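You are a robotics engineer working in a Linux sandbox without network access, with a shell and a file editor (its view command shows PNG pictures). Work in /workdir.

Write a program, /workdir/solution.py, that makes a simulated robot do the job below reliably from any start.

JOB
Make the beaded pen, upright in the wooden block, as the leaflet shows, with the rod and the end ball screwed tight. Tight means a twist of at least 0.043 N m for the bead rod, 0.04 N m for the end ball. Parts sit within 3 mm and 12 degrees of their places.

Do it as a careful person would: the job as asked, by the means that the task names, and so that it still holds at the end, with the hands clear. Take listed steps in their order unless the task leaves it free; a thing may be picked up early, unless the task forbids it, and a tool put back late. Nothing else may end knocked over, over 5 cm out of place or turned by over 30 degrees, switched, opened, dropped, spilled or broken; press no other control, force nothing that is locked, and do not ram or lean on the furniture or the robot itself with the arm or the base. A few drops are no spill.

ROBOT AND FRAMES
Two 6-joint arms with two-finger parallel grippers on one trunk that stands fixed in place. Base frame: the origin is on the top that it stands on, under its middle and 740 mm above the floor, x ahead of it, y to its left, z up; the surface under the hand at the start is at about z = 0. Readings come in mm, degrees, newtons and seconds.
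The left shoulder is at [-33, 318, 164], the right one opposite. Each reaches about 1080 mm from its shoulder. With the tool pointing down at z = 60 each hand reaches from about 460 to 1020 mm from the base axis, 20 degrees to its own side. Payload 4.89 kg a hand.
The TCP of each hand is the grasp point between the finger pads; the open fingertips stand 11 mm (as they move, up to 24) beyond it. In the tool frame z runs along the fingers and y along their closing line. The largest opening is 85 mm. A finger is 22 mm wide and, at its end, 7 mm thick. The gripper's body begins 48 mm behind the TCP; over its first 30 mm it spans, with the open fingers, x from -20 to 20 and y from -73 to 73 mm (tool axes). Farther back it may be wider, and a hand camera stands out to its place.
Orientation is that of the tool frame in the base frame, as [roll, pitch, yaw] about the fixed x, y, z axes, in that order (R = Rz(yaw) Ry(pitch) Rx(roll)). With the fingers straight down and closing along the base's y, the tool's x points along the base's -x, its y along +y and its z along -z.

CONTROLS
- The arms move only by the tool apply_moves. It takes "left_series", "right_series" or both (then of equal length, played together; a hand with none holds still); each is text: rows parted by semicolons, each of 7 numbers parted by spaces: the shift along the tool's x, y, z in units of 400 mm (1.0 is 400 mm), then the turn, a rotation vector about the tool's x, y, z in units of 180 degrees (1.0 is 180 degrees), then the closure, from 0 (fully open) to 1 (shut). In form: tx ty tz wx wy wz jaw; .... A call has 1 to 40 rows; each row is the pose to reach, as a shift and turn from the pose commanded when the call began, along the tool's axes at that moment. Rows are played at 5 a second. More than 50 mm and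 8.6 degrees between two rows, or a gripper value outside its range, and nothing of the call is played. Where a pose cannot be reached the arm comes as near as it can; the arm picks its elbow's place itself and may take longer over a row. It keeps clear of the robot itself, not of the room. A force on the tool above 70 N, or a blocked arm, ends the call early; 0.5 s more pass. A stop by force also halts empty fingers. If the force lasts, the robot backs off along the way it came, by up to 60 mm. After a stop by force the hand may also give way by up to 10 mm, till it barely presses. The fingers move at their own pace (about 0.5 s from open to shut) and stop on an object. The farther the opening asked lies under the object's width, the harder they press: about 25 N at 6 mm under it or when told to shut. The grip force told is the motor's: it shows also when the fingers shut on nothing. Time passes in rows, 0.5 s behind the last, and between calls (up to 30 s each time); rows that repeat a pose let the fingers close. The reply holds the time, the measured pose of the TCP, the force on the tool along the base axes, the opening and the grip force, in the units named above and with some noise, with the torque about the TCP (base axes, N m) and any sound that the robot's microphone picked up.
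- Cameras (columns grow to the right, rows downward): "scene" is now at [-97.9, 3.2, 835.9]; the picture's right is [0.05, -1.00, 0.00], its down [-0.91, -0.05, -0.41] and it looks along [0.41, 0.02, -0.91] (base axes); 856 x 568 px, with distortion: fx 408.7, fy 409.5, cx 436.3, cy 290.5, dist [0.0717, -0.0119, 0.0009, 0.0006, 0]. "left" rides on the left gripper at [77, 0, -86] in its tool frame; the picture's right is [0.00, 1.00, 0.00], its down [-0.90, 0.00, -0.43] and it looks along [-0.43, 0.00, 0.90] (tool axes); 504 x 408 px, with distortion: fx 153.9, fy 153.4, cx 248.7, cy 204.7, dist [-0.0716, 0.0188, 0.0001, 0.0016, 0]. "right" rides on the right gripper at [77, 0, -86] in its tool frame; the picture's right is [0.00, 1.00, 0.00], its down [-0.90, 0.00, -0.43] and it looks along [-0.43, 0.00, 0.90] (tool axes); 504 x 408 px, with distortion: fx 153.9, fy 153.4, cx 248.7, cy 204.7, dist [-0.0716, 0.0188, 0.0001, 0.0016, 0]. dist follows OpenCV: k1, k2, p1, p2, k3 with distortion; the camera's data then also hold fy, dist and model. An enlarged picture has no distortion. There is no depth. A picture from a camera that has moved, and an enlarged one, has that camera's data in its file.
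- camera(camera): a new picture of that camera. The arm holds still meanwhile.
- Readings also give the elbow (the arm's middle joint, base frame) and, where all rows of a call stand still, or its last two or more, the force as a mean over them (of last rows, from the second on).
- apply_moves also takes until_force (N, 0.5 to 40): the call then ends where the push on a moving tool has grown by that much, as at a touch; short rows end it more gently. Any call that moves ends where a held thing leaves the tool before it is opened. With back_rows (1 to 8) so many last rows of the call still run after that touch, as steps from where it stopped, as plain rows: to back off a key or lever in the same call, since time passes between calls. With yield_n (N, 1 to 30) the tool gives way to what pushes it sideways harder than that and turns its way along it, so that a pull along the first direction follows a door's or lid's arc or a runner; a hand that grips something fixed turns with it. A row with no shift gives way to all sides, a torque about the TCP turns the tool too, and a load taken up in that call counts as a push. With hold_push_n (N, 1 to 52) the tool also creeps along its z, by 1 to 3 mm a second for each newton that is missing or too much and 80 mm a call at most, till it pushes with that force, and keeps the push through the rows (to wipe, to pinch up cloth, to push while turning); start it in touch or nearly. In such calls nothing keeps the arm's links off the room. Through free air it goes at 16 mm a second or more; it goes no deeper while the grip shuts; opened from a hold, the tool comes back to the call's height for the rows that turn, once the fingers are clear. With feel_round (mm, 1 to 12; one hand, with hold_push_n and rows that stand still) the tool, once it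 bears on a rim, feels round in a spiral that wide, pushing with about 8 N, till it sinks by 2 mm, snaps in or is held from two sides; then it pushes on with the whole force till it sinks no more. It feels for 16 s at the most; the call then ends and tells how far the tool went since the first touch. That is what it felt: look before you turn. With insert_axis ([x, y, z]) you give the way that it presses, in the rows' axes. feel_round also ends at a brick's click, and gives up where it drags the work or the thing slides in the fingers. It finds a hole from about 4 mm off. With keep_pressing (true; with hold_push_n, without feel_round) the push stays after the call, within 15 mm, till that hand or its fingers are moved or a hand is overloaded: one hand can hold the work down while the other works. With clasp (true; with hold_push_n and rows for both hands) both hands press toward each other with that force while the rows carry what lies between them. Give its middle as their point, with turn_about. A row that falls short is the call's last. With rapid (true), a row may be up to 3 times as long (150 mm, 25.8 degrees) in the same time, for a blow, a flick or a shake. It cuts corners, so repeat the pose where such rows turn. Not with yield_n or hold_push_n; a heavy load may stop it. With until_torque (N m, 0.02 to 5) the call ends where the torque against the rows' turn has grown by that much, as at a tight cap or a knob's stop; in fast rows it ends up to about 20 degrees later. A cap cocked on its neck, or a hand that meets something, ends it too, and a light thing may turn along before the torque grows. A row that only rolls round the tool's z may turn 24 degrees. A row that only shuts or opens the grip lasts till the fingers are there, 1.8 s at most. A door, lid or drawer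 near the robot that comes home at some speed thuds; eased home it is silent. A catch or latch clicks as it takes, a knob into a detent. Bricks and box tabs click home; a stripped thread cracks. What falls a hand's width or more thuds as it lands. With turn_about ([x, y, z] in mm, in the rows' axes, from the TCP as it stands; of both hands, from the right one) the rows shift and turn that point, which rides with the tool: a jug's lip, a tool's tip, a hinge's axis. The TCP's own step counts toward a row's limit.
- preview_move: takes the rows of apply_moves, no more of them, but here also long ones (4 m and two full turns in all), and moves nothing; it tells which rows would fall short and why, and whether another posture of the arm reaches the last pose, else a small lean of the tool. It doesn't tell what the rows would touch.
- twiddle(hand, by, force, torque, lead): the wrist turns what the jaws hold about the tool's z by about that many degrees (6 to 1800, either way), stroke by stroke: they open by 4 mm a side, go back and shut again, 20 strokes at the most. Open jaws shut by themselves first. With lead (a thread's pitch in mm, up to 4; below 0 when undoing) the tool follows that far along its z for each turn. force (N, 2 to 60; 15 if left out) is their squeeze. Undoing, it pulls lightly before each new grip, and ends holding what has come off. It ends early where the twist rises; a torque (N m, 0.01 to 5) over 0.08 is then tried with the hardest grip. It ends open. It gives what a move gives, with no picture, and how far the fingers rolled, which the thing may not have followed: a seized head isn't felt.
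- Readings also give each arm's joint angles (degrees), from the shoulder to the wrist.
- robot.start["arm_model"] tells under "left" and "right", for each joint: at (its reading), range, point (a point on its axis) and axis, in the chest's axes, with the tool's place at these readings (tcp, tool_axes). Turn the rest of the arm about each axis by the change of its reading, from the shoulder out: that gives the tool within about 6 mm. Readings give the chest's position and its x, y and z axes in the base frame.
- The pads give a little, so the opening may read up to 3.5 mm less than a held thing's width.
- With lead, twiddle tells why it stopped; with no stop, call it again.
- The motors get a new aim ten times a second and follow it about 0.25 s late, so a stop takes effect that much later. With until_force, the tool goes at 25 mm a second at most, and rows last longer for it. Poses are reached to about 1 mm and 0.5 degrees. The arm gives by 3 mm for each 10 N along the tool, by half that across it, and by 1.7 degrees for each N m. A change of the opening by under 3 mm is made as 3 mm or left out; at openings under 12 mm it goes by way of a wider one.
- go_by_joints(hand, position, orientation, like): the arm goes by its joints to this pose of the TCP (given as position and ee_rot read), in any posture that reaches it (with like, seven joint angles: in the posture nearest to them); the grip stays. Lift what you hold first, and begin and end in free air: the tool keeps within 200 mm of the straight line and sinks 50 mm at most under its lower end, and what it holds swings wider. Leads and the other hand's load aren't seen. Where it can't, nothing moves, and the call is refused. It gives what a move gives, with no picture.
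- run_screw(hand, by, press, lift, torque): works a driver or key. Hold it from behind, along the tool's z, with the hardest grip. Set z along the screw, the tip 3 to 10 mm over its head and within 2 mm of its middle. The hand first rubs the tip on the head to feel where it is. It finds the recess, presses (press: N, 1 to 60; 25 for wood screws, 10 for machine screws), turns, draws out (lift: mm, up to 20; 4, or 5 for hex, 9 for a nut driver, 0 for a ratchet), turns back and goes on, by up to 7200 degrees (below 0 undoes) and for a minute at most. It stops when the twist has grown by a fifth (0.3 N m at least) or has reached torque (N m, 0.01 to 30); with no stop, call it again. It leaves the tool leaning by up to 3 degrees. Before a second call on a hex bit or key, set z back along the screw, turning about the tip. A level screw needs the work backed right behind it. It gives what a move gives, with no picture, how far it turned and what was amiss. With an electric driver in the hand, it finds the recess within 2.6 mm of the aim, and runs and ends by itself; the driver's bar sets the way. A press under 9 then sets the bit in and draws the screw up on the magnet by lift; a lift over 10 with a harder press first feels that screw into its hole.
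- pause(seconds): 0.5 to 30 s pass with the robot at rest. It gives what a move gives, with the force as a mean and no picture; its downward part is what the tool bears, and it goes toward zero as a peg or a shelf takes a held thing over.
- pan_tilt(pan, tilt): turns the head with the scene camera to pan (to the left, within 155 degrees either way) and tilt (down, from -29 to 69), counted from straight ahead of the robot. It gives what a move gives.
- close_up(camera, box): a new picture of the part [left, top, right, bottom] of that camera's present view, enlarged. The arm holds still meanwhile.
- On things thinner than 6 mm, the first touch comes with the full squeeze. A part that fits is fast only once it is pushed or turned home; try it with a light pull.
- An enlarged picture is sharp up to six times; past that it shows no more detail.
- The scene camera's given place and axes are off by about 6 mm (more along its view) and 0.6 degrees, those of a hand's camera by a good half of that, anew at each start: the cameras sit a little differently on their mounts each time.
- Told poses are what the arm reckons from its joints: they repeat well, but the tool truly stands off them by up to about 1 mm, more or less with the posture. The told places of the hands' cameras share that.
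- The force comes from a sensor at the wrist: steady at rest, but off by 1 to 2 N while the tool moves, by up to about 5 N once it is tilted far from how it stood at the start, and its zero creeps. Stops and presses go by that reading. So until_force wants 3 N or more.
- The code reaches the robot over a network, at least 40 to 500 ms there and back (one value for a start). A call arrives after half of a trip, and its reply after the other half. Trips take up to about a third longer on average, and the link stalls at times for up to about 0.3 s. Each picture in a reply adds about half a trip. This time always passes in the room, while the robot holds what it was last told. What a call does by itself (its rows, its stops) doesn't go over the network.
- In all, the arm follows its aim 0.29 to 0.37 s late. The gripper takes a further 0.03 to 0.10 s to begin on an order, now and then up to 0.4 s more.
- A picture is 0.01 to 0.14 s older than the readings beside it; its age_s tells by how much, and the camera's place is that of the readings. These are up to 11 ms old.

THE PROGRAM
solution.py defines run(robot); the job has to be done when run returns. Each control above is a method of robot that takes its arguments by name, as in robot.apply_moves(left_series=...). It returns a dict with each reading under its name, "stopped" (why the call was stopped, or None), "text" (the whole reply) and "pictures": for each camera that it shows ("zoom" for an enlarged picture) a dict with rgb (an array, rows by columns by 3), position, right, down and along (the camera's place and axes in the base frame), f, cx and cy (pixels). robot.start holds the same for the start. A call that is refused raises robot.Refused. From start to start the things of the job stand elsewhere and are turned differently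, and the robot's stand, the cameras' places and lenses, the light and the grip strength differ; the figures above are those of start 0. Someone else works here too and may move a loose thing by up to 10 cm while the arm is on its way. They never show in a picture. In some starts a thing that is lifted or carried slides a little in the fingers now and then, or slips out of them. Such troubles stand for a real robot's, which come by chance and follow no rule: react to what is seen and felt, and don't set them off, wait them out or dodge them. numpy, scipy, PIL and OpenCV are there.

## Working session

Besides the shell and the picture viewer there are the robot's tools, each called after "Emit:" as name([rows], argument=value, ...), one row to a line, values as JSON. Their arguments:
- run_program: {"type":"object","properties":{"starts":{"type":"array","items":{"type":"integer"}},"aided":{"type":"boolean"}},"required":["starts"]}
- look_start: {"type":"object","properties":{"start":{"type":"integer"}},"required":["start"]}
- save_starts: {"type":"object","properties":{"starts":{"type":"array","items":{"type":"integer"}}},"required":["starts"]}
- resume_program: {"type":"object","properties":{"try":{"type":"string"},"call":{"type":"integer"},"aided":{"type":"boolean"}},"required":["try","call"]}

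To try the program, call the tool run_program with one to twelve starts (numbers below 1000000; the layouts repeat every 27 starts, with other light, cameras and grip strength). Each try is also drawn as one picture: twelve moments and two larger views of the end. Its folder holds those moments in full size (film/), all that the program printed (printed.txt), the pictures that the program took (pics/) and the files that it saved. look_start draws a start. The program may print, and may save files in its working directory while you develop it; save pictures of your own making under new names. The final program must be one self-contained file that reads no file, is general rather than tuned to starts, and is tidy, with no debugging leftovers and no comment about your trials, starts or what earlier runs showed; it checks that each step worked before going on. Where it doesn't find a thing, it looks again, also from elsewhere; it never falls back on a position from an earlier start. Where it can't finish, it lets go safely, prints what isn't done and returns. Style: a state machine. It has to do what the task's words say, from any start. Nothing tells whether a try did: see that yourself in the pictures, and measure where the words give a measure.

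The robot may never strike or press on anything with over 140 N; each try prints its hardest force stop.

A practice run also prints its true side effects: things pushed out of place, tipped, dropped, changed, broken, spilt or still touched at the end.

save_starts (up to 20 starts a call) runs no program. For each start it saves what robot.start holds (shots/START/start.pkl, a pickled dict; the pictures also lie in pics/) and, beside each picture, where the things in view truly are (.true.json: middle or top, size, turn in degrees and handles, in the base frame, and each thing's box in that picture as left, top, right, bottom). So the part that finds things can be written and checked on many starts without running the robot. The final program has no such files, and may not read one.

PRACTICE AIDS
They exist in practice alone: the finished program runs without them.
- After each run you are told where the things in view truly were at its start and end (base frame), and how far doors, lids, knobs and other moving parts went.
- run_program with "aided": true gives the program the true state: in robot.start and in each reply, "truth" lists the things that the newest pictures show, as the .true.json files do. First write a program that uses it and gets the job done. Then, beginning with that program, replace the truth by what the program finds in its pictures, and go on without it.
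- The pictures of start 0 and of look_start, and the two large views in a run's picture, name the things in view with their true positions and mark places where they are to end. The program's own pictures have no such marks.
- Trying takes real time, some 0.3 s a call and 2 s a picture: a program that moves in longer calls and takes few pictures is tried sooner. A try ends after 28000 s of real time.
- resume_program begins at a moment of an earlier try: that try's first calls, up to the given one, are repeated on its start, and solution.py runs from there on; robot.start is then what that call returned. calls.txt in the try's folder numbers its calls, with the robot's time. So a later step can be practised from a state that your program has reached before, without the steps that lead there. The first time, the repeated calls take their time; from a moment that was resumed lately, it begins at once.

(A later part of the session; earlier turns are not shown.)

```bash
cd /workdir && cat src/a_head.py src/b_arm.py
```

```text
"""Assemble the beaded pen in its wooden block.

Lengths are in mm, angles in degrees, and places in the base frame unless said otherwise.
"""
import colorsys
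from collections import Counter, namedtuple

import cv2
import numpy as np
from scipy.ndimage import maximum_filter
from scipy.optimize import least_squares, minimize
from scipy.spatial.transform import Rotation

UP = np.array([0.0, 0.0, 1.0])


class Trouble(Exception):
    """A step did not work out; the message says what was seen or felt."""


def heading(azimuth):
    a = np.radians(azimuth)
    return np.array([np.cos(a), np.sin(a), 0.0])


def at_height(point, z):
    return np.array([point[0], point[1], z], float)


def unit(v):
    return v / np.linalg.norm(v)


def apart(a, b):
    """Distance between two points as seen from above."""
    return float(np.hypot(a[0] - b[0], a[1] - b[1]))


def attitude(yaw, lean=0.0):
    """Tool axes with the camera toward azimuth `yaw` and the fingers tipped that way by `lean`."""
    c, s = np.cos(np.radians(lean)), np.sin(np.radians(lean))
    x, z = c * heading(yaw) + s * UP, s * heading(yaw) - c * UP
    return np.column_stack([x, np.cross(z, x), z])


# --------------------------------------------------------------------------- the arms

SIDE = {"left": 1, "right": -1}
UPPER_ARM, FOREARM, WRIST_OFFSET, WRIST_LINK, TOOL_LENGTH = 425.0, 392.0, 134.0, 100.0, 242.0
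FULL_OPENING = 85.0
PAD_START, FINGERTIP = -14.0, 24.0
CAMERA_IN_TOOL = np.array([77.0, 0.0, -86.0])
CAMERA_AXES_IN_TOOL = np.array([[0, 1, 0], [-0.9028, 0, -0.43], [-0.43, 0, 0.9028]]).T


def capsule(a, b, radius):
    """A rounded bar as a chain of balls: rows of x, y, z, radius."""
    a, b = np.asarray(a, float), np.asarray(b, float)
    count = int(np.linalg.norm(b - a) / max(0.6 * radius, 8.0)) + 2
    return np.column_stack([np.linspace(a, b, count), np.full(count, radius)])


def gap(first, second):
    """The least free space between two sets of balls."""
    reach = np.linalg.norm(first[:, None, :3] - second[None, :, :3], axis=2)
    return float((reach - first[:, None, 3] - second[None, :, 3]).min())


MAST = np.vstack([capsule([-10, 0, 0], [-65, 0, 800], 28), capsule([0, 0, 60], [60, 0, 60], 30)])


class Posture:
    """How an arm stands, elbow up, with its tool at a pose; `fits` tells if its joints allow it."""

    def __init__(self, base, place, axes, opening):
        side = np.sign(base[1])
        x, y, z = axes.T
        centre = place - TOOL_LENGTH * z
        reach = max(apart(centre, base), WRIST_OFFSET)
        swing = np.arctan2(centre[1] - base[1], centre[0] - base[0]) + side * np.arcsin(WRIST_OFFSET / reach)
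        ahead = heading(np.degrees(swing))
        inward = side * np.cross(ahead, UP)
        link = unit(side * np.cross(inward, z) + 1e-9)
        wrist = centre - WRIST_LINK * link - WRIST_OFFSET * inward
        out, rise = (wrist - base) @ ahead, wrist[2] - base[2]
        cos_elbow = (out ** 2 + rise ** 2 - UPPER_ARM ** 2 - FOREARM ** 2) / (2 * UPPER_ARM * FOREARM)
        bend = np.arccos(np.clip(cos_elbow, -1, 1))
        lift = np.arctan2(out, rise) - np.arctan2(FOREARM * np.sin(bend), UPPER_ARM + FOREARM * np.cos(bend))
        elbow = base + UPPER_ARM * (np.sin(lift) * ahead + np.cos(lift) * UP)
        pitch = np.degrees(lift + bend + np.arctan2(link[2], link @ ahead))
        roll = np.degrees(np.arctan2(np.cross(link, x) @ z, -link @ x))
        self.neutral_yaw = np.degrees(swing) + 180
        self.fits = (reach > WRIST_OFFSET + 10 and 12 < np.degrees(bend) < 160 and abs(np.degrees(lift)) < 90
                     and pitch > -60 and abs(z @ inward) < 0.975 and abs(roll) < 165)
        self.root = np.vstack([capsule(base - 160 * UP, base - 90 * UP, 72),
                               capsule(base - 40 * UP, base + 20 * UP, 60),
                               capsule(base, base + 155 * inward, 60),
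                               capsule(base + 138 * inward, elbow + 138 * inward, 50)])
        self.limb = np.vstack([capsule(elbow + 150 * inward, elbow + 10 * inward, 58), capsule(elbow, wrist, 42)])
        self.wrist = np.vstack([capsule(wrist - 10 * inward, wrist + WRIST_OFFSET * inward, 42),
                                capsule(centre - 120 * link, centre + 10 * link, 42),
                                capsule(centre - 20 * z, place - 105 * z, 42)])
        half = opening / 2
        self.tool = np.vstack([capsule(place - 70 * z - 38 * y, place - 70 * z + 38 * y, 26),
                               capsule(place - 92 * z + 80 * x, place - 100 * z + 40 * x, 27)]
                              + [capsule(place + 12 * z + s * (half + 4) * y, place - 45 * z + s * (half + 26) * y, 12)
                                 for s in (-1, 1)])
        self.whole = np.vstack([self.root, self.limb, self.wrist, self.tool])

    def room(self, obstacles):
        """The least free space to the arm's own root and to the obstacles; negative if out of reach."""
        if not self.fits:
            return -1000.0
        outer = np.vstack([self.wrist, self.tool])
        arm = np.vstack([self.limb, self.wrist])
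        return min(gap(outer, self.root), gap(np.vstack([arm, self.tool]), obstacles),
                   2 * ((arm[:, 2] - arm[:, 3]).min() - 35))


class Hand:
    """One arm: keeps track of its commanded pose, and turns absolute poses into rows."""

    def __init__(self, robot, name, readings):
        self.robot, self.name, self.readings = robot, name, readings
        self.base = np.array(robot.start["arm_model"][name]["point"][0]) + readings["chest position"]
        self.aim, self.aim_axes = self.place, self.axes
        self.jaw = float(np.clip(1 - self.opening / FULL_OPENING, 0, 1))
        self.camera_shift, self.camera_turn = np.zeros(3), np.eye(3)
        self.white, self.parked, self.calibrated = np.ones(3), False, False
        self.yaw = self.lean = 0.0
        self.take_bearings(self.posture().neutral_yaw)

    def reading(self, what):
        return np.array(self.readings[f"{self.name}_{what}"], float)

    @property
    def place(self):
        return self.reading("position")

    @property
    def axes(self):
        return Rotation.from_euler("xyz", self.reading("ee_rot"), degrees=True).as_matrix()

    @property
    def opening(self):
        return float(self.reading("opening"))

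    def posture(self, place=None, yaw=None, lean=0.0, opening=30.0):
        if place is None:
            return Posture(self.base, self.place, self.axes, self.opening)
        return Posture(self.base, np.asarray(place, float), attitude(180 if yaw is None else yaw, lean), opening)

    def take_bearings(self, near_yaw):
        """Set yaw and lean from the readings, with the yaw counted on from `near_yaw`."""
        _, y, z = self.axes.T
        yaw = np.degrees(np.arctan2(y[0], -y[1]))
        self.yaw = near_yaw + (yaw - near_yaw + 180) % 360 - 180
        self.lean = np.degrees(np.arctan2(z @ heading(yaw), -z[2]))

    def series(self, poses):
        rows = []
        for place, yaw, lean in poses:
            shift = self.aim_axes.T @ (place - self.aim) / 400
            turn = Rotation.from_matrix(self.aim_axes.T @ attitude(yaw, lean)).as_rotvec() / np.pi
            rows.append(" ".join(f"{v:.6f}" for v in (*shift, *turn, self.jaw)))
        return {f"{self.name}_series": ";".join(rows)}

    def can_reach(self, poses):
        return "every row is in reach" in self.robot.preview_move(**self.series(poses))["text"]

    def play(self, poses, **options):
        """Run one call through the (place, yaw, lean) poses. True if it got to the last one."""
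        reply = self.robot.apply_moves(**self.series(poses), **options)
        self.readings.update(reply)
        place, yaw, lean = poses[-1]
        miss = Rotation.from_matrix(self.axes @ attitude(yaw, lean).T).as_rotvec()
        if reply["stopped"] or np.linalg.norm(self.place - place) > 4 or np.linalg.norm(miss) > 0.035:
            self.aim, self.aim_axes = self.place, self.axes
            self.take_bearings((self.yaw + yaw) / 2)
            if "left the tool" in (reply["stopped"] or ""):
                raise Trouble(f"it slipped out of the {self.name} hand")
            return False
        # The readings scatter about the commanded pose, so its estimate follows them only slowly.
        trust = 0.25 if np.linalg.norm(self.reading("contact_force")) < 3 else 0.0
        self.aim = place + trust * (self.place - place)
        self.aim_axes = Rotation.from_rotvec(trust * miss).as_matrix() @ attitude(yaw, lean)
        self.yaw, self.lean = yaw, lean
        return True

    def slide(self, place=None, yaw=None, lean=None, opening=None, step=40.0, turn_step=8.0, about=None,
              rest=1, **options):
        """Go straight to a pose, or swing round the upright line through `about`. True if it got there."""
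        start = np.array([*self.aim, self.yaw, self.lean])
        goal = np.array([*(self.aim if place is None else place),
                         self.yaw if yaw is None else yaw, self.lean if lean is None else lean])
        if opening is not None:
            self.jaw = float(np.clip(1 - opening / FULL_OPENING, 0, 1))
        change = goal - start
        count = int(max(1, np.ceil(np.linalg.norm(change[:3]) / step), np.ceil(np.hypot(*change[3:]) / turn_step)))
        poses = []
        for row in np.linspace(start, goal, count + 1)[1:]:
            if about is not None:
                row[:3] = about + Rotation.from_rotvec(UP * np.radians(row[3] - start[3])).apply(row[:3] - about)
            poses.append((row[:3], row[3], row[4]))
        per_call = int(min(36, 160 * count / max(np.hypot(*change[3:]), 1e-6)))
        for first in range(0, count, per_call):
            batch = poses[first:first + per_call]
            if not self.play(batch + batch[-1:] * rest, **options):
                return False
        return True

    def go(self, place=None, yaw=None, lean=None, opening=None, **pace):
        """A move through free air, which has to arrive."""
        if not self.slide(place, yaw, lean, opening, **pace):
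            raise Trouble(f"the {self.name} hand did not arrive ({self.readings['stopped'] or 'it fell short'})")

    def feel(self, place, force=4.0, step=2.0):
        """Creep toward a place. True if something stopped the hand on the way."""
        return not self.slide(place, step=step, until_force=force)

    def press(self, force, search):
        """Push along the tool till it sinks no more, feeling round for the way in where it bears on a rim."""
        self.play([(self.aim, self.yaw, self.lean)] * 10, hold_push_n=force, feel_round=search)
        self.aim, self.aim_axes = self.place, self.axes

    def set_fingers(self, opening):
        self.slide(opening=opening, rest=2)
        return self.opening

    def twist(self, axis):
        """The torque on the tool about an upright line; positive where it resists a clockwise turn."""
        felt = []
        for _ in range(4):
            self.readings.update(self.robot.pause(seconds=0.5))
            felt.append(self.reading("torque")[2] + np.cross(self.place - axis, self.reading("contact_force"))[2] / 1000)
        log('   felt', np.array(felt))
        return float(np.mean(felt))

    def look(self):
        return View(self.robot.camera(camera=self.name)["pictures"][self.name], self)

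    def zoom(self, point, times=6.0):
        """An enlarged picture about a point."""
        lens = self.robot.start["pictures"][self.name]
        height, width = lens["rgb"].shape[:2]
        seen = CAMERA_AXES_IN_TOOL.T @ (self.axes.T @ (point - self.place) - CAMERA_IN_TOOL)
        half = np.array([width, height]) / (2 * times)
        middle = np.clip(to_pixels(seen, lens), half, [width, height] - half)
        box = [int(round(v)) for v in (*(middle - half), *(middle + half))]
        return View(self.robot.close_up(camera=self.name, box=box)["pictures"]["zoom"], self)
```

```bash
cd /workdir && cat src/e_job.py
```

```text
# --------------------------------------------------------------------------- the job

TRAVEL = 235.0
LOOKOUTS = [(290, 100, 380), (320, 180, 330), (330, 0, 400), (280, -80, 380)]
# The left hand's way to its parking place, as x, y, z and yaw. It keeps the elbow in, off a wall beside the robot.
PARKING = [(300, 0, 300, 160), (300, 40, 520, 160), (220, 110, 660, 140), (90, 140, 690, 125)]
HOLD_HEIGHT, HOLD_LEAN, HOLD_REACH = 61.5, 73.0, 16.0
# One picture does not tell a slide along the fingers from a shift across them, so later tries aim to either side.
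NUDGES = (0, 0, 1.3, -1.3, 2.6, -2.6)
TIGHT = 0.07
MOST_TROUBLES = 5


class Job:
    """The state machine. Each state is a method that returns the next state."""

    def __init__(self, robot):
        self.robot, self.readings = robot, dict(robot.start)
        self.left, self.right = (Hand(robot, name, self.readings) for name in SIDE)
        self.hand, self.again = self.left, self.start
        self.step = 0
        self.layout, self.stock, self.surveys = {}, [], 0
        self.pen, self.source, self.leaflet_foot = np.zeros(3), None, None
        self.load, self.holding_barrel = None, False

    @property
    def part(self):
        return LEAFLET[min(self.step, len(LEAFLET) - 1)]

    @property
    def carrier(self):
        return self.left if self.part in BEADS else self.right

    @property
    def stack(self):
        """The height on the rod up to which the beads reach so far."""
        return CAP_TOP + sum(part.height for part in LEAFLET[:self.step] if part in BEADS)

    # ---- getting about

    def other(self, hand):
        return self.left if hand is self.right else self.right

    def follow(self, hand, way):
        side = SIDE[hand.name]
        for x, y, z, yaw in way:
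            hand.go([x, side * y, z], 180 + side * (yaw - 180), 0)

    def park(self, hand):
        """Raise an arm over its own base, out of the other's way."""
        if not hand.parked:
            self.rise(hand)
            self.follow(hand, PARKING[1:] if hand.aim[2] > 320 else PARKING)
            hand.parked = True

    def use(self, hand):
        """Make a hand the working one."""
        if not self.holding_barrel:
            self.park(self.other(hand))
        if hand.parked:
            hand.parked = False
            self.follow(hand, PARKING[-2:0:-1])
        self.hand = hand
        return hand

    def rise(self, hand):
        if hand.lean > 50:
            hand.go(at_height(hand.aim, 280))
            hand.go(at_height(hand.aim, 340), lean=0)
        elif hand.aim[2] < TRAVEL - 2:
            hand.go(at_height(hand.aim, TRAVEL))

    def travel(self, place, yaw, lean=0.0):
        """Go up and across, to stand above a place at the travelling height."""
        self.rise(self.hand)
        self.hand.go(at_height(place, max(TRAVEL, place[2])), yaw, lean, rest=2)

    def lower(self, place, yaw=None, lean=None):
        """Go down through what should be free air, stopping at any touch."""
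        self.hand.go(place, yaw, lean, step=5, until_force=5, rest=2)

    def obstacles(self, hand, pen=True):
        """Balls that a hand keeps clear of, with their margins. The two tools may work close together."""
        other = self.other(hand).posture()
        found = [np.vstack([MAST, other.root, other.limb, other.wrist]) + [0, 0, 0, 12], other.tool - [0, 0, 0, 10]]
        found += [capsule([self.leaflet_foot[0], y, 0], [self.leaflet_foot[0] + 134, y, 265], 12)
                  for y in self.leaflet_foot[1] + np.arange(-240, 241, 30)]
        if pen:
            found.append(capsule(at_height(self.pen, BLOCK_TOP), at_height(self.pen, ROD_TOP + 8), 12))
        return np.vstack(found)

    def choose_grip(self, point, reach, leans, swing=0.0, pen=True):
        """A yaw and lean with which the working hand has room to hold a point, and to swing clockwise round it."""
        hand, options = self.hand, []
        obstacles, neutral = self.obstacles(hand, pen), hand.posture(point).neutral_yaw
        for rank, lean in enumerate(leans):
            for yaw in neutral + np.arange(swing - 150, 151, 10):
                poses = [(point - reach * attitude(y, lean)[:, 2], y, lean)
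                         for y in np.linspace(yaw, yaw - swing, 3 if swing else 1)]
                poses.insert(0, (poses[0][0] + 60 * UP, yaw, lean))
                room = min(hand.posture(*pose).room(obstacles) for pose in poses)
                options.append((min(room, 30) - 0.03 * abs(yaw - swing / 2 - neutral) - 5 * rank, poses))
        for merit, poses in sorted(options, key=lambda option: -option[0])[:25]:
            place, yaw, lean = poses[0]
            above = at_height(place, max(TRAVEL, place[2]))
            halfway = ((hand.aim + above) / 2, (hand.yaw + yaw) / 2, lean)
            if merit > -20 and hand.can_reach([halfway, (above, yaw, lean), *poses]):
                log('grip', yaw, lean, merit)
                return yaw, lean
        raise Trouble(f"the {hand.name} hand finds no room at {np.round(point)}")

    # ---- looking

    def look_round(self, wanted):
        """Find the block and the boards from above, from one lookout after another till `wanted` shows."""
        hand = self.hand
        for _ in LOOKOUTS:
            self.rise(hand)
            x, beyond, z = LOOKOUTS[self.surveys % len(LOOKOUTS)]
            hand.go([x, self.pen[1] - SIDE[hand.name] * beyond, z], 180, 0, rest=2)
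            view = hand.look()
            table = view.plan(MAP_CORNER, MAP_SHAPE, 0, MAP_PITCH)
            hand.white = np.median(table[table.min(axis=2) > 0], axis=0)
            self.layout = survey(view)
            log('layout', self.layout)
            if "block" in self.layout and wanted in self.layout:
                if apart(self.pen, self.layout["block"][0]) > 6:
                    self.pen = self.layout["block"][0]
                if self.leaflet_foot is None:
                    # The leaflet stands behind the block, and the arms keep out of that space.
                    self.leaflet_foot = self.pen + [185, 60, 0]
                return
            self.surveys += 1
        raise Trouble(f"the {wanted} cannot be seen")

    def sight(self, shape, guess, radius, what, least=0.4):
        """Find a shape near a guess in an enlarged picture. Gives the point and the view."""
        view = self.hand.zoom(guess)
        point, match = view.find(shape, guess, radius)
        log('sight', what, point, point - guess, match, view)
        if match < least:
            raise Trouble(f"the {what} is not where it should be")
        return point, view

    def pinpoint(self, shape, z, what, turn, rise=0.0, least=0.4):
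        """Place a shape on the pen from two sides; between the pictures the hand turns round the pen."""
        hand, guess = self.hand, at_height(self.pen, z)
        views = [hand.zoom(guess)]
        hand.go(yaw=hand.yaw + turn, about=guess, rest=2)
        views.append(hand.zoom(guess))
        point, match = find_in_all(views, shape, guess, 9, rise)
        log('pinpoint', what, point, point - guess, match, views)
        if match < least:
            raise Trouble(f"the {what} is not where it should be")
        return point

    def look_down(self, shape, z, what, rise=0.0):
        """Place a shape on the pen with the empty hand, which ends above it."""
        yaw, _ = self.choose_grip(at_height(self.pen, TRAVEL), 0, (0,), swing=90, pen=False)
        self.travel(self.pen, yaw)
        return self.pinpoint(shape, z, what, -90, rise)

    def calibrate_camera(self, hand):
        """Learn how the camera sits on a hand by looking at the block's hole from all round."""
        self.use(hand)
        hand.camera_shift, hand.camera_turn = np.zeros(3), np.eye(3)
        self.look_round("block")
        spot, sightings = at_height(self.pen, BLOCK_TOP), []
        neutral = hand.posture(spot + 50 * UP).neutral_yaw
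        self.travel(spot, neutral)

        def misses(x):
            hand.camera_shift, hand.camera_turn = x[:3], Rotation.from_rotvec(x[3:6], degrees=True).as_matrix()
            found = []
            for view, pixel in sightings:
                view.correct(hand.camera_shift, hand.camera_turn)
                found += list((view.pixels(at_height(x[6:], BLOCK_TOP)) - pixel) * view.grain(spot))
            return np.concatenate([found, x[:3] / 30, x[3:6] / 3.5])

        for turn, height, back in ((0, 200, 0), (-90, 130, 0), (-90, 85, 0), (0, 85, 60), (0, 85, 0),
                                   (90, 85, 0), (90, 160, 60)):
            hand.go(at_height(spot, height) - back * heading(neutral + turn), neutral + turn, rest=2)
            point, view = self.sight(hole, spot, 14 if len(sightings) < 2 else 5, "block's hole")
            sightings.append((view, view.pixels(point)))
            fit = least_squares(misses, [0, 0, 0, 0, 0, 0, *spot[:2]])
            worst, spot = np.abs(misses(fit.x)[:-6]).max(), at_height(fit.x[6:], BLOCK_TOP)
        log('calibration', hand.name, fit.x, worst)
        if worst > 0.6:
            raise Trouble("the views of the block's hole do not agree")
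        self.pen, hand.calibrated = spot, True

    def take_stock(self):
        """Tell which bead stands on each peg of the bead board."""
        hand, board = self.hand, self.layout["beads"]
        self.travel(board[0] + [25, 50, 0], hand.posture(at_height(board[0], TRAVEL)).neutral_yaw + 60)
        self.stock = []
        for seat in BEAD_SEATS:
            view = hand.zoom(on_board(board, seat, PINK.mark))
            kinds = [(*recognise(view, hand.white, bead, on_board(board, seat, bead.mark), 10), bead)
                     for bead in dict.fromkeys(BEADS)]
            point, match, bead = max(kinds, key=lambda kind: kind[1])
            log('stock', seat, bead.name, match, point, view)
            if match > 0.45:
                self.stock.append((match, bead, point))

    # ---- handling

    def grip(self, part):
        opening = self.hand.set_fingers(0)
        log('gripped', opening, self.hand.reading('gripper_force'), self.hand.reading('contact_force'))
        if abs(opening - part.width) > 2:
            raise Trouble(f"the fingers shut to {opening:.1f} mm on the {part.name}")

    def let_go(self):
        self.hand.set_fingers(self.part.width + 8)
        self.load = None

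    def hand_place(self, point, yaw):
        """Where the hand stands when the load is upright with its lead at a point."""
        return point - attitude(yaw, self.load.lean) @ self.load.lead

    def mate(self, shape, mouth, what, hover, near, entered, lowest, search=False):
        """Lower the load onto a shape at the height `mouth` on the pen, and give that shape's place.

        The other heights are those of the load's lead: it is aimed at `hover`, creeps from `near`,
        has found its way in at `entered`, and goes on till it touches, or to `lowest`.
        """
        hand, load = self.hand, self.load
        for nudge in NUDGES:
            first, _ = self.choose_grip(at_height(self.pen, lowest), load.lead[2], (load.lean,), swing=80, pen=False)
            aside = 10 * heading(first) if load.part.drop else 0
            place = self.hand_place(at_height(self.pen, hover) - aside, first)
            self.travel(place, first, load.lean)
            self.lower(place)
            target = self.pinpoint(shape, mouth, what, -80)
            load.gauge(hand)
            yaw, _ = self.choose_grip(at_height(target, lowest), load.lead[2], (load.lean,), pen=False) \
                if abs(load.lean - hand.lean) > 6 else (hand.yaw, None)
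            over = self.hand_place(at_height(target, 0) + nudge * heading(yaw), yaw)
            hand.go(over + hover * UP, yaw, load.lean, rest=2)
            touched = hand.feel(over + near * UP, step=5) or hand.feel(over + entered * UP, 3, step=0.7)
            log('mate', nudge, touched, hand.place - over, hand.reading('contact_force'))
            if touched and search and hand.place[2] < over[2] + near:
                hand.press(6, 2)
                log('pressed', hand.place - over, hand.reading('contact_force'))
            if hand.place[2] < over[2] + entered + 0.7:
                far = entered - lowest > 8
                touched = hand.feel(at_height(hand.aim, over[2] + lowest), 6 if far else 3, step=3 if far else 0.5)
                log('home', touched, hand.place - over, lowest, hand.reading('contact_force'))
                return target
            hand.go(over + hover * UP, step=10)
        raise Trouble(f"it does not go onto the {what}")

    def hold_barrel(self):
        """The barrel turns freely in the block, so the left hand holds it from the side."""
        if self.holding_barrel:
            return
        hand = self.use(self.left)
        obstacles, axis = self.obstacles(hand, pen=False), at_height(self.pen, HOLD_HEIGHT)

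        def room(yaw):
            along = attitude(yaw, HOLD_LEAN)[:, 2]
            return min(hand.posture(axis - (HOLD_REACH + back) * along + rise * UP, yaw, HOLD_LEAN).room(obstacles)
                       for back, rise in ((0, 0), (40, 0), (40, 160)))
        yaw = max(range(205, 281, 5), key=lambda yaw: min(room(yaw), 60) - 0.2 * abs(yaw - 240))
        log('hold', yaw, [round(room(y)) for y in range(205, 281, 5)])
        ready = axis - (HOLD_REACH + 40) * attitude(yaw, HOLD_LEAN)[:, 2]
        hand.go(at_height(ready, 340), yaw, 0, opening=36)
        hand.go(at_height(ready, 280), yaw, HOLD_LEAN)
        hand.go(at_height(ready, 200))
        self.lower(ready)
        foot, view = self.sight(barrel_foot, at_height(self.pen, BLOCK_TOP), 5, "barrel", 0.4)
        # This slanting view tells the barrel's place across the fingers better than its distance.
        across = view.tool_axes[:, 1]
        self.lower(hand.aim + axis + across * (across @ (foot - axis)) - view.from_tool([0, 0, HOLD_REACH]))
        self.holding_barrel = True
        self.grip(BARREL)
        hand.zoom(axis + 20 * UP)  # dev

    def release_barrel(self):
        if self.holding_barrel:
            self.park(self.right)
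            hand = self.hand = self.left
            hand.set_fingers(30)
            hand.go(hand.aim - 40 * hand.aim_axes[:, 2], step=15)
            self.holding_barrel = False
            self.rise(hand)

    def wrench(self, part, axis, last, weigh):
        """Grip, turn clockwise to the yaw `last` or till it resists, and let go. Gives the twist that it bore."""
        hand = self.hand
        self.grip(part)
        if not hand.slide(yaw=last, about=axis, until_torque=TIGHT):
            hand.go(yaw=max(last, hand.yaw - 12), about=axis, turn_step=3)
            weigh = True
        loaded = hand.twist(axis) if weigh else 0.0
        hand.set_fingers(part.width + 11)
        twist = loaded - hand.twist(axis) if weigh else 0.0
        log('wrench', hand.yaw, twist, hand.reading('contact_force'), truth(self, 'ball', 'rod', 'barrel'))
        return twist

    def next_part(self):
        print(f"{self.part.name}: in place")
        self.step += 1
        return self.locate if self.step < len(LEAFLET) else self.inspect

    # ---- the states

    def start(self):
        for hand in (self.left, self.right):
            hand.go(at_height(hand.aim, max(hand.aim[2], 400)), opening=30)
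        self.follow(self.right, [(330, 330, 620, 170), *PARKING[2:]])
        self.right.parked = True
        return self.calibrate

    def calibrate(self):
        self.again = self.calibrate
        for hand in (self.left, self.right):
            if not hand.calibrated:
                self.calibrate_camera(hand)
        return self.locate

    def locate(self):
        """Find where the next part stands."""
        part, self.again = self.part, self.locate
        self.use(self.carrier)
        if part in BEADS:
            if not any(bead is part for _, bead, _ in self.stock):
                self.look_round("beads")
                self.take_stock()
            choices = [entry for entry in self.stock if entry[1] is part]
            if not choices:
                raise Trouble("there is none on the board")
            best = max(choices, key=lambda entry: entry[0])
            self.stock = [entry for entry in self.stock if entry is not best]
            self.source = best[2]
        else:
            self.look_round("parts")
            self.source = on_board(self.layout["parts"], part.seat, part.mark)
        return self.pick

    def pick(self):
        part, hand, point = self.part, self.hand, self.source
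        yaw, lean = self.choose_grip(point, part.reach, (0, -10, -20) if part in BEADS else (0,))
        along = attitude(yaw, lean)[:, 2]
        hand.jaw = 1 - 30 / FULL_OPENING
        self.travel(point - 42 * along, yaw, lean)
        for radius, reach in ((10, 42), (3, part.reach + abs(lean) / 10)):
            view = hand.zoom(point)
            found, match = recognise(view, hand.white, part, point, radius)
            log('pick', part.name, found, found - point, match, view)
            if match < 0.38:
                raise Trouble("it is not where it should be")
            point = self.source = found
            self.lower(point - reach * along)
        self.grip(part)
        self.load = Load(part, hand.axes.T @ (point - hand.place) * [1, 0, 1], hand.aim_axes[2])
        self.again = {BARREL: self.seat_barrel, CARTRIDGE: self.seat_cartridge, ROD: self.set_rod,
                      BALL: self.set_ball}.get(part, self.thread_bead)
        hand.go(hand.aim + 40 * UP, step=8)
        return self.again

    def seat_barrel(self):
        home = BARREL_TOP - BARREL.drop
        self.pen = self.mate(hole, BLOCK_TOP, "block's hole", 77, 51, 42, home + 1, search=True)
        return self.leave

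    def seat_cartridge(self):
        clear = BARREL_TOP + 2 + FINGERTIP + abs(self.load.lean) / 5 - self.load.lead[2]
        self.mate(barrel_top, BARREL_TOP, "barrel", 101, 92, 77, clear)
        return self.leave

    def set_rod(self):
        self.mate(barrel_top, BARREL_TOP, "barrel", 124, 105, 100.3, CAP_TOP - 1)
        return self.leave

    def thread_bead(self):
        hand, load = self.hand, self.load
        on_tip = ROD_TOP + self.part.height / 2
        lowest = max(ROD_TOP - 43, self.stack + 2 + FINGERTIP + abs(load.lean) / 5) - load.point[2]
        tip = self.mate(rod_tip(ROD_TOP - self.stack), ROD_TOP, "rod's tip", on_tip + 17, on_tip + 3, on_tip - 4.5, lowest)
        self.sight(rod_tip(20), at_height(hand.place + hand.axes @ load.point, ROD_TOP), 3, "rod's tip", 0)
        return self.leave

    def set_ball(self):
        self.hold_barrel()
        hand = self.use(self.right)
        self.mate(rod_tip(7), ROD_TOP, "rod's tip", 196, 181, 175.2, BALL_CENTRE - 2)
        # A first part of a turn starts the thread, so that the ball stays when the fingers open.
        hand.slide(yaw=hand.yaw - 60, about=hand.aim + hand.aim_axes @ self.load.point, until_torque=TIGHT)
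        return self.leave

    def leave(self):
        """Let go of the part and draw back, to look at it."""
        self.let_go()
        self.again = self.check
        return self.check

    def check(self):
        """See that the part is on the pen."""
        part, hand = self.part, self.use(self.carrier)
        shape, z = {BARREL: (barrel_top, BARREL_TOP), CARTRIDGE: (cartridge_top(9), CARTRIDGE_TOP),
                    ROD: (ROD.shape, ROD_TOP + THREAD_LENGTH), BALL: (ball, BALL_CENTRE + 1.5)
                    }.get(part, (part.shape, self.stack + part.height / 2))
        height = 42 + (ROD_TOP if part in BEADS else z)
        if hand.aim[2] < height:
            hand.go(at_height(hand.aim, height), step=20)
        else:
            self.travel(self.pen, self.choose_grip(at_height(self.pen, height), 0, (0,), pen=False)[0])
        hand.go(at_height(self.pen, height), lean=0, opening=30, rest=2)
        view = hand.zoom(at_height(self.pen, z))
        point, match = recognise(view, hand.white, part._replace(shape=shape), at_height(self.pen, z), 6)
        log('check', part.name, point, point - at_height(self.pen, z), match, view, truth(self, part.name, 'block'))
        if match < 0.42:
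            log('NOTE check failed')
        if part is BARREL:
            self.pen = point
        return self.screw_rod if part is ROD else self.screw_ball if part is BALL else self.next_part()

    def screw_rod(self):
        """Spin the rod down by its tip."""
        self.again = self.screw_rod
        self.hold_barrel()
        hand = self.use(self.right)
        tip = self.look_down(ROD.shape, ROD_TOP + 1, "rod's tip", rise=2)
        first = hand.posture(tip).neutral_yaw + 120
        place = at_height(tip, ROD_TOP - 6)
        self.lower(place, first)
        for stroke in range(5):
            hand.go(place - 0.5 * stroke * UP, first)
            self.grip(ROD)
            hand.go(hand.aim - 0.6 * UP, first - 240)
            hand.set_fingers(16)
        log(truth(self, 'rod', 'barrel'))
        return self.tighten_rod

    def tighten_rod(self):
        """The thin rod slips in the fingers, so its cap takes the last of the turn, from a slant."""
        hand = self.hand
        axis = at_height(self.look_down(rod_cap, CAP_TOP, "rod's cap", rise=1), CAP_TOP - 4)
        first, lean = self.choose_grip(axis, 18, (-25, 25), swing=36, pen=False)
        place = axis - 18 * attitude(first, lean)[:, 2]
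        hand.jaw = 1 - 24 / FULL_OPENING
        self.travel(place, first, lean)
        self.lower(place)
        for _ in range(6):
            if self.wrench(BARREL, axis, first - 36, weigh=True) > TIGHT:
                break
            hand.go(yaw=first, about=axis)
        else:
            log('NOTE not tight')
        hand.go(at_height(hand.aim, TRAVEL), step=15)
        self.release_barrel()
        return self.next_part()

    def screw_ball(self):
        self.again = self.screw_ball
        self.hold_barrel()
        hand = self.use(self.right)
        centre = self.look_down(ball, BALL_CENTRE + 1, "ball", rise=2)
        first = hand.posture(centre).neutral_yaw + 120
        self.lower(at_height(centre, BALL_CENTRE + 1.5 + BALL.reach), first)
        for _ in range(8):
            if self.wrench(BALL, centre, first - 240, weigh=False) > TIGHT:
                break
            hand.go(hand.aim - 0.4 * UP, first)
        else:
            raise Trouble("it does not come tight")
        self.rise(hand)
        self.release_barrel()
        return self.next_part()

    def inspect(self):
        """See that the finished pen stands upright; it can lean a little in its hole."""
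        self.again = self.inspect
        hand = self.use(self.right)
        hand.set_fingers(30)
        centre = self.look_down(ball, BALL_CENTRE, "ball", rise=2)
        foot = self.pinpoint(barrel_foot, BLOCK_TOP, "barrel", 90)
        log('inspect', centre, foot, apart(centre, foot), truth(self, 'ball', 'block'))
        if apart(centre, foot) > 2:
            self.lower(at_height(centre, BALL_CENTRE + BALL.reach))
            self.grip(BALL)
            hand.go(at_height(foot, hand.aim[2]), step=1, rest=2)
            hand.set_fingers(30)
            raise Trouble("the pen leaned, and has been set straight")
        print("The pen is finished.")
        return None

    def recover(self):
        """After a trouble: take stock of the hands, look round afresh, and go back to the step."""
        hand = self.carrier
        if self.load and hand.set_fingers(0) < self.part.width - 2:
            log('LOST', self.part.name, truth(self, self.part.name))
            self.load, self.again = None, self.locate
        if not self.load:
            hand.set_fingers(max(30, hand.opening))
        self.release_barrel()
        self.use(hand)
        self.stock = []
        self.look_round("block")
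        log(truth(self, self.part.name))
        return self.again

    def give_up(self):
        """Set down what is held where it came from, and clear the hands."""
        self.release_barrel()
        hand = self.use(self.carrier)
        if self.load:
            yaw, lean = self.choose_grip(self.source, self.load.point[2], (self.load.lean,))
            place = self.source - attitude(yaw, lean) @ self.load.point
            self.travel(place, yaw, lean)
            hand.feel(place, step=4)
            self.let_go()
        self.rise(hand)
        return None


def run(robot):
    job = Job(robot)
    state, troubles = job.start, Counter()
    while state:
        log('==', state.__name__, job.readings["time"])
        try:
            state = state()
        except (Trouble, robot.Refused) as trouble:
            print(f"{job.part.name}: {trouble}")
            log('TROUBLE', trouble)
            troubles[job.step] += 1
            state = (job.recover if troubles[job.step] < MOST_TROUBLES
                     else job.give_up if troubles[job.step] < MOST_TROUBLES + 2 else None)
    if job.step < len(LEAFLET):
        print("Not done:", ", ".join(part.name for part in LEAFLET[job.step:]))
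```

```bash
cd /workdir && cat src/c_view.py src/d_things.py
```

```text
# --------------------------------------------------------------------------- pictures


def to_pixels(seen, lens):
    """Pixels of points that are given in the camera's own axes."""
    x, y = np.moveaxis(seen[..., :2] / np.maximum(seen[..., 2:], 1.0), -1, 0)
    if "dist" in lens:
        k1, k2, p1, p2, k3 = lens["dist"]
        r2 = x * x + y * y
        radial = 1 + r2 * (k1 + r2 * (k2 + r2 * k3))
        x, y = (x * radial + 2 * p1 * x * y + p2 * (r2 + 2 * x * x),
                y * radial + 2 * p2 * x * y + p1 * (r2 + 2 * y * y))
    return np.stack([lens["cx"] + lens["f"] * x, lens["cy"] + lens.get("fy", lens["f"]) * y], axis=-1)


def sample(image, pixels):
    """Bilinear values of an image at an N x 2 array of pixels, zero outside."""
    height, width = image.shape[:2]
    inside = (pixels >= 0).all(1) & (pixels[:, 0] < width - 1) & (pixels[:, 1] < height - 1)
    pixels = np.where(inside[:, None], pixels, 0)
    (u, v), (a, b) = pixels.astype(int).T, (pixels % 1).T[:, :, None]
    mixed = ((image[v, u] * (1 - a) + image[v, u + 1] * a) * (1 - b)
             + (image[v + 1, u] * (1 - a) + image[v + 1, u + 1] * a) * b)
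    return mixed * inside[:, None]


class View:
    """A hand camera's picture with its corrected pose, and the tool's pose at that moment."""

    def __init__(self, picture, hand):
        self.lens = picture
        self.rgb = picture["rgb"].astype(np.float32)
        self.told_eye = np.array(picture["position"], float)
        self.told_axes = np.column_stack([picture[k] for k in ("right", "down", "along")])
        self.tool_axes = self.told_axes @ CAMERA_AXES_IN_TOOL.T
        self.tool_place = self.told_eye - self.tool_axes @ CAMERA_IN_TOOL
        self.correct(hand.camera_shift, hand.camera_turn)
        smooth = cv2.GaussianBlur(np.sqrt(self.rgb), (0, 0), 1.1)
        self.slopes = np.dstack([cv2.Sobel(smooth, cv2.CV_32F, *d, ksize=3) / 8 for d in ((1, 0), (0, 1))])

    def correct(self, shift, turn):
        """Apply the error of the camera's mounting, given in the tool's axes."""
        self.eye = self.told_eye + self.tool_axes @ shift
        self.axes = self.tool_axes @ turn @ self.tool_axes.T @ self.told_axes

    def pixels(self, points):
        return to_pixels((np.asarray(points, float) - self.eye) @ self.axes, self.lens)

    def grain(self, point):
        """The size of a pixel at a point."""
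        return np.linalg.norm(point - self.eye) / self.lens["f"]

    def on_level(self, point, z):
        """Where the line of sight through a point meets the height z."""
        return self.eye + (point - self.eye) * (z - self.eye[2]) / (point[2] - self.eye[2])

    def in_tool(self, point):
        return self.tool_axes.T @ (point - self.tool_place)

    def from_tool(self, point):
        return self.tool_place + self.tool_axes @ point

    def trace(self, outline):
        """Pixels, unit normals and weights along an outline: a list of (weight, curve in space)."""
        points, normals, weights = [], [], []
        for weight, curve in outline:
            line = self.pixels(curve)
            along = np.gradient(line, axis=0)
            points.append(line)
            normals.append(along[:, ::-1] * [1, -1] / (np.linalg.norm(along, axis=1, keepdims=True) + 1e-9))
            weights.append(np.full(len(line), weight / len(line)))
        weights = np.concatenate(weights)
        return np.vstack(points), np.vstack(normals), weights / weights[weights > 0].sum()

    @staticmethod
    def edginess(slopes, nx, ny):
        """0 to 1: how clearly an edge with that normal shows."""
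        gx, gy = slopes[..., :3], slopes[..., 3:]
        across = np.linalg.norm(gx * nx + gy * ny, axis=-1)
        along = np.linalg.norm(gx * ny - gy * nx, axis=-1)
        strength = np.maximum(across - along, 0)
        return strength / (strength + 0.25)

    def match(self, outline):
        """Up to 1: how well the picture's edges follow an outline. Curves of negative weight must not show."""
        points, normals, weights = self.trace(outline)
        return float(weights @ self.edginess(sample(self.slopes, points), normals[:, :1], normals[:, 1:]))

    def votes(self, shape, guess, spots, slack=0.0):
        """How well a shape would match at, or within `slack` of, each of the spots near a guess."""
        points, normals, weights = self.trace(shape(guess, self.eye))
        shifts = np.round(self.pixels(spots) - self.pixels(guess)).astype(int)
        width, height = np.ptp(shifts, axis=0) + 1
        padded = np.pad(self.slopes, ((height, height), (width, width), (0, 0)))
        tally = np.zeros((height, width))
        corners = np.round(points).astype(int) + shifts.min(axis=0) + [width, height]
        for (u, v), normal, weight in zip(corners, normals, weights):
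            window = padded[max(v, 0):max(v + height, 0), max(u, 0):max(u + width, 0)]
            if window.shape[:2] == tally.shape:
                tally += weight * self.edginess(window, *normal)
        tally = maximum_filter(tally, 1 + 2 * round(slack / self.grain(guess)))
        columns, rows = (shifts - shifts.min(axis=0)).T
        return tally[rows, columns]

    def find(self, shape, guess, radius, sideways=None):
        """Fit the outline shape(point, eye) near a guess, at its height. Gives the point and the match."""
        right, pitch = unit(at_height(self.axes[:, 0], 0)), self.grain(guess)
        spots = guess + box_points(radius, sideways or radius, 0, pitch) @ [np.cross(UP, right), right, UP]
        rough = spots[self.votes(shape, guess, spots).argmax()]
        best = minimize(lambda d: -self.match(shape(rough + [*d, 0], self.eye)), [0, 0], method="Nelder-Mead",
                        options={"initial_simplex": [[0, 0], [0.2, 0], [0, 0.2]], "xatol": 0.01, "fatol": 1e-3})
        return rough + [*best.x, 0], -best.fun

    def colour(self, point, radius):
        """The middling colour of a round thing."""
        spots = np.vstack([globe(point, share * radius, self.eye) for share in (0.45, 0.6, 0.75)])
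        return np.median(sample(self.rgb, self.pixels(spots)), axis=0)

    def plan(self, corner, shape, z, pitch):
        """The picture as a map of the level z: rows run along x and columns along y from `corner`."""
        i, j = np.indices(shape)
        grid = self.pixels(np.dstack([corner[0] + pitch * i, corner[1] + pitch * j, np.full(shape, z)]))
        return cv2.remap(self.rgb, grid.astype(np.float32), None, cv2.INTER_LINEAR, borderValue=(0, 0, 0))


def box_points(x, y, z, pitch):
    """Points that fill a box with these half sides."""
    sides = [np.arange(-half, half + 1e-6, step) for half, step in ((x, pitch), (y, pitch), (z, 0.5))]
    return np.stack(np.meshgrid(*sides), axis=-1).reshape(-1, 3)


def find_in_all(views, shape, guess, radius, rise):
    """Where a shape matches in several views at once, up to `rise` above or below the guess, and how well."""
    spots = guess + box_points(radius, radius, rise, 0.2)
    rough = spots[sum(view.votes(shape, guess, spots, slack=0.3) for view in views).argmax()]
    points, matches = zip(*(view.find(shape, rough, 0.6) for view in views))
    sights = [unit(point - view.eye) for point, view in zip(points, views)]
    across = [np.eye(3) - np.outer(sight, sight) for sight in sights]
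    crossing = np.linalg.solve(sum(across), sum(a @ view.eye for a, view in zip(across, views)))
    return crossing, float(np.mean(matches))


def ring(centre, radius, eye, start=-180, end=180):
    """An arc of a level circle; angle 0 is the side nearest to the eye."""
    near = np.arctan2(eye[1] - centre[1], eye[0] - centre[0])
    a = near + np.radians(np.linspace(start, end, int((radius + 1.5) * (end - start) / 40)))
    return centre + radius * np.column_stack([np.cos(a), np.sin(a), 0 * a])


def flanks(weight, point, radius, first, last, eye):
    """The outline of an upright cylinder that reaches from `first` to `last` above a point."""
    across = radius * unit(np.cross(UP, eye - point))
    axis = np.linspace(point + first * UP, point + last * UP, max(4, int(abs(last - first))))
    return [(weight / 2, axis + side * across) for side in (-1, 1)]


def tipped(shape, axis):
    """The shape of a thing whose upright line points along `axis`."""
    turn = Rotation.align_vectors([axis], [UP])[0].as_matrix()

    def outline(point, eye):
        return [(weight, point + (curve - point) @ turn.T) for weight, curve in shape(point, point + (eye - point) @ turn)]
    return outline


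def globe(centre, radius, eye):
    """The outline of a ball."""
    sight = unit(centre - eye)
    across = unit(np.cross(UP, sight))
    a = np.linspace(0, 2 * np.pi, 64)[:, None]
    return centre + radius * (np.cos(a) * across + np.sin(a) * np.cross(sight, across))




# --------------------------------------------------------------------------- the things

BLOCK_SIZE, BLOCK_TOP, HOLE_RADIUS = (100, 100), 46.0, 6.45
BOARD_SIZE, BOARD_TOP = (160, 180), 18.0
RACK_OFFSET, RACK_TOP = 41.0, 48.0
MAP_CORNER, MAP_SHAPE, MAP_PITCH = np.array([-30.0, -570.0]), (200, 370), 3.0


def on_board(board, seat, z):
    """A place given along the sides of a board, which is a centre and a turn."""
    centre, turn = board
    return at_height(centre, z) + seat[0] * heading(turn) + seat[1] * heading(turn + 90)


def warmth(rgb):
    return np.log(rgb[..., 0] + 8) - np.log(rgb[..., 2] + 8)


def darkness(rgb):
    return -np.log(rgb.max(axis=-1) + 8)


def boxes(view, quality, size, top, count):
    """The best (score, centre, turn) of boxes on the table whose colour has more of a quality than the table."""
    slopes = []
    for z in (top, 0.0):
        field = cv2.GaussianBlur(quality(view.plan(MAP_CORNER, MAP_SHAPE, z, MAP_PITCH)), (0, 0), 0.7)
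        slope = np.dstack(np.gradient(field))
        slopes.append(slope / (np.linalg.norm(slope, axis=2, keepdims=True) + 0.06))
    span = int(np.hypot(*size) / 2 / MAP_PITCH) + 2
    offsets = MAP_PITCH * np.dstack(np.mgrid[-span:span + 1, -span:span + 1])
    turns = np.arange(0, 90 if size[0] == size[1] else 180, 2.5)
    scores = []
    for turn in turns:
        sides = []
        for side in range(4):
            outward, along = heading(turn + 90 * side)[:2], heading(turn + 90 * side + 90)[:2]
            line = (np.maximum(MAP_PITCH - np.abs(offsets @ outward - size[side % 2] / 2), 0)
                    * (np.abs(offsets @ along) < size[1 - side % 2] / 2 - 4))
            sides.append(np.maximum(*(cv2.filter2D(np.float32(slope @ -outward), -1, np.float32(line / line.sum()),
                                                   borderType=cv2.BORDER_CONSTANT) for slope in slopes)))
        scores.append((np.mean(sides, axis=0) + np.min(sides, axis=0)) / 2)
    best, found = np.max(scores, axis=0), []
    for _ in range(count):
        i, j = np.unravel_index(best.argmax(), best.shape)
        turn = turns[np.argmax([score[i, j] for score in scores])]
        found.append((float(best[i, j]), at_height(MAP_CORNER + MAP_PITCH * np.array([i, j]), 0), float(turn)))
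        cv2.circle(best, (int(j), int(i)), int(0.8 * min(size) / MAP_PITCH), 0, -1)
    return found


def survey(view):
    """The centre and turn of those of "block", "parts" and "beads" that a picture from high up shows."""
    layout = {"block": (centre, turn) for score, centre, turn in boxes(view, warmth, BLOCK_SIZE, BLOCK_TOP, 1)
              if score > 0.35}
    for score, centre, turn in boxes(view, darkness, BOARD_SIZE, BOARD_TOP, 3)[::-1]:
        one, other = (np.median(warmth(sample(view.rgb, view.pixels(
            [on_board((centre, turn), (x, y), RACK_TOP) for x in range(-48, 49, 4)]))))
            for y in (RACK_OFFSET, -RACK_OFFSET))
        log('board', score, centre[:2], turn, one - other)
        if score > 0.32:
            layout["parts" if abs(one - other) > 0.25 else "beads"] = (centre, turn + 180 * (other > one))
    return layout


def hole(point, eye):
    return [(1, ring(point, HOLE_RADIUS, eye))]


def barrel_top(point, eye):
    return [(2, ring(point - 0.45 * UP, 4.5, eye)), (1, ring(point, 4.07, eye)), (1, ring(point, 3.6, eye)),
            (0.7, ring(point - 0.5 * UP, 3.1, eye, 100, 260)), *flanks(2, point, 6, -16, -6, eye)]


def barrel_foot(point, eye):
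    return [(1, ring(point, 6.3, eye, -90, 90)), *flanks(3, point, 6, 2, 26, eye)]


def cartridge_top(bare):
    """The chamfered end of the cartridge, of which `bare` mm show."""
    def shape(point, eye):
        return [(2, ring(point, 1.65, eye)), (2, ring(point - 0.5 * UP, 2.2, eye)),
                *flanks(2, point, 2.2, -min(bare, 14), -2, eye)]
    return shape


def cartridge_shoulder(point, eye):
    return [(3, ring(point, 2.2, eye, -90, 90)), *flanks(3, point, 2.2, 1, 18, eye),
            *flanks(-1, point, 2.2, -9, -4, eye)]


def pinched_cartridge(point, eye):
    """The end of the cartridge while the fingers hide its sides."""
    return [(1, ring(point, 1.7, eye, -55, 55)), (2, ring(point, 1.7, eye, 125, 235))]


def rod_tip(bare):
    """The chamfered end of the rod, of which `bare` mm show."""
    def shape(point, eye):
        return [(3, ring(point - 0.7 * UP, 1.2, eye)), (0.7, ring(point, 0.5, eye)),
                *flanks(3, point, 1.2, -min(bare, 22), -2, eye), *flanks(-1, point, 1.2, 2.5, 6.5, eye)]
    return shape


def rod_cap(point, eye):
    return [(4, ring(point, 5.15, eye)), (3, ring(point - UP, 6.15, eye)), (1, ring(point, 1.2, eye, -80, 80)),
            *flanks(1, point, 1.2, 6, 20, eye)]


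def round_bead(radius):
    def shape(point, eye):
        return [(4, globe(point, radius, eye)), (1, ring(point + (radius - 1.9) * UP, 1.56, eye, -90, 90))]
    return shape


def spacer(point, eye):
    return [(2, ring(point + 1.2 * UP, 6, eye)), (1, ring(point + 2 * UP, 4.9, eye)), (1, ring(point + 2 * UP, 2.37, eye))]


def ball(point, eye):
    return [(1, globe(point, 5.7, eye))]


# `mark` is the height of the shape's point while the part is on its board, and `reach` how far beyond the
# TCP that point is held. `tint` tests hue, saturation and brightness. A long part's lead, the point that is
# aimed when it is put in, lies `drop` below that point.
Part = namedtuple("Part", "name width height mark reach shape tint seat drop", defaults=(None, None, 0))
BARREL = Part("barrel", 12, 71, 89, -1, barrel_top, seat=(-35, RACK_OFFSET), drop=54)
CARTRIDGE = Part("cartridge", 4, 78, 96, 9, cartridge_top(48), seat=(35, RACK_OFFSET), drop=71)
ROD = Part("bead rod", 2.4, 96, 114, -20, rod_tip(76), seat=(-35, -45), drop=76)
BALL = Part("end ball", 12, 11, 31.8, 18, ball, seat=(35, -45))
PINK = Part("pink bead", 12, 10, 31, 18, round_bead(6.1), lambda h, s, v: 270 < h < 350 and s > 0.05 and v > 0.6)
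GOLD = Part("gold spacer", 12, 4, 28, 19, spacer, lambda h, s, v: 10 < h < 80 or s < 0.25 and v > 0.7)
WHITE = Part("white bead", 14, 12, 32, 18, round_bead(7.1), lambda h, s, v: s < 0.25 and v > 0.7)
TEAL = Part("teal bead", 18, 16, 34, 18, round_bead(8.9), lambda h, s, v: 150 < h < 215 and s > 0.2)
YELLOW = Part("yellow bead", 14, 12, 32, 18, round_bead(7.1), lambda h, s, v: 25 < h < 80 and s >= 0.25)
BEADS = [PINK, GOLD, WHITE, TEAL, YELLOW, GOLD, PINK]
LEAFLET = [BARREL, CARTRIDGE, ROD, *BEADS, BALL]
BEAD_SEATS = [(x, y) for x in (-52, 0, 52) for y in (-55, 0, 55)]

# Heights in the finished pen.
BARREL_TOP, CARTRIDGE_TOP, CAP_TOP, ROD_TOP, BALL_CENTRE = 81.0, 90.0, 96.0, 172.0, 172.5
THREAD_LENGTH = 2.25


def recognise(view, white, part, guess, radius):
    """Where a part is near a guess, and how well it matches there; 0 if its colour is wrong."""
    point, match = view.find(part.shape, guess, radius)
    if part.tint:
        hue, saturation, value = colorsys.rgb_to_hsv(*(view.colour(point, part.width / 2) / white))
        log('   tint', part.name, match, 360 * hue, saturation, value)
        match *= part.tint(360 * hue, saturation, value)
    return point, match


class Load:
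    """A part in the fingers: its point and its upright line, in the tool's axes."""

    def __init__(self, part, point, axis):
        self.part, self.point, self.axis = part, point, axis

    @property
    def lead(self):
        return self.point - self.part.drop * self.axis

    @property
    def lean(self):
        """The hand's lean at which the part is upright."""
        return np.degrees(np.arctan2(self.axis[0], -self.axis[2]))

    def sight_line(self, hand, shape, point):
        """Find a shape near a point of the load. Gives the camera's place and the way from there to the shape."""
        view = hand.zoom(hand.place + hand.axes @ point)
        found, match = view.find(tipped(shape, view.tool_axes @ self.axis), view.from_tool(point), 6, 2)
        log('   line', view.in_tool(found), point, match, view)
        if match < 0.3:
            raise Trouble(f"the {self.part.name} does not show in the fingers")
        return view.in_tool(view.eye), view.tool_axes.T @ (found - view.eye)

    def gauge(self, hand):
        """See how the part sits now: it may have slid along the fingers, and the cartridge hangs askew."""
        shape, point = {ROD: (rod_cap, self.lead), CARTRIDGE: (pinched_cartridge, self.point)
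                        }.get(self.part, (self.part.shape, self.point))
        eye, sight = self.sight_line(hand, shape, point)
        self.point = self.point + eye + sight * (point[0] - eye[0]) / sight[0] - point
        if self.part is CARTRIDGE:
            eye, sight = self.sight_line(hand, cartridge_shoulder, self.lead)
            self.axis = unit(self.point - eye - sight * (self.lead[2] - eye[2]) / sight[2])
        log('gauge', self.point, self.lead, self.lean, truth(None, self.part.name))
```

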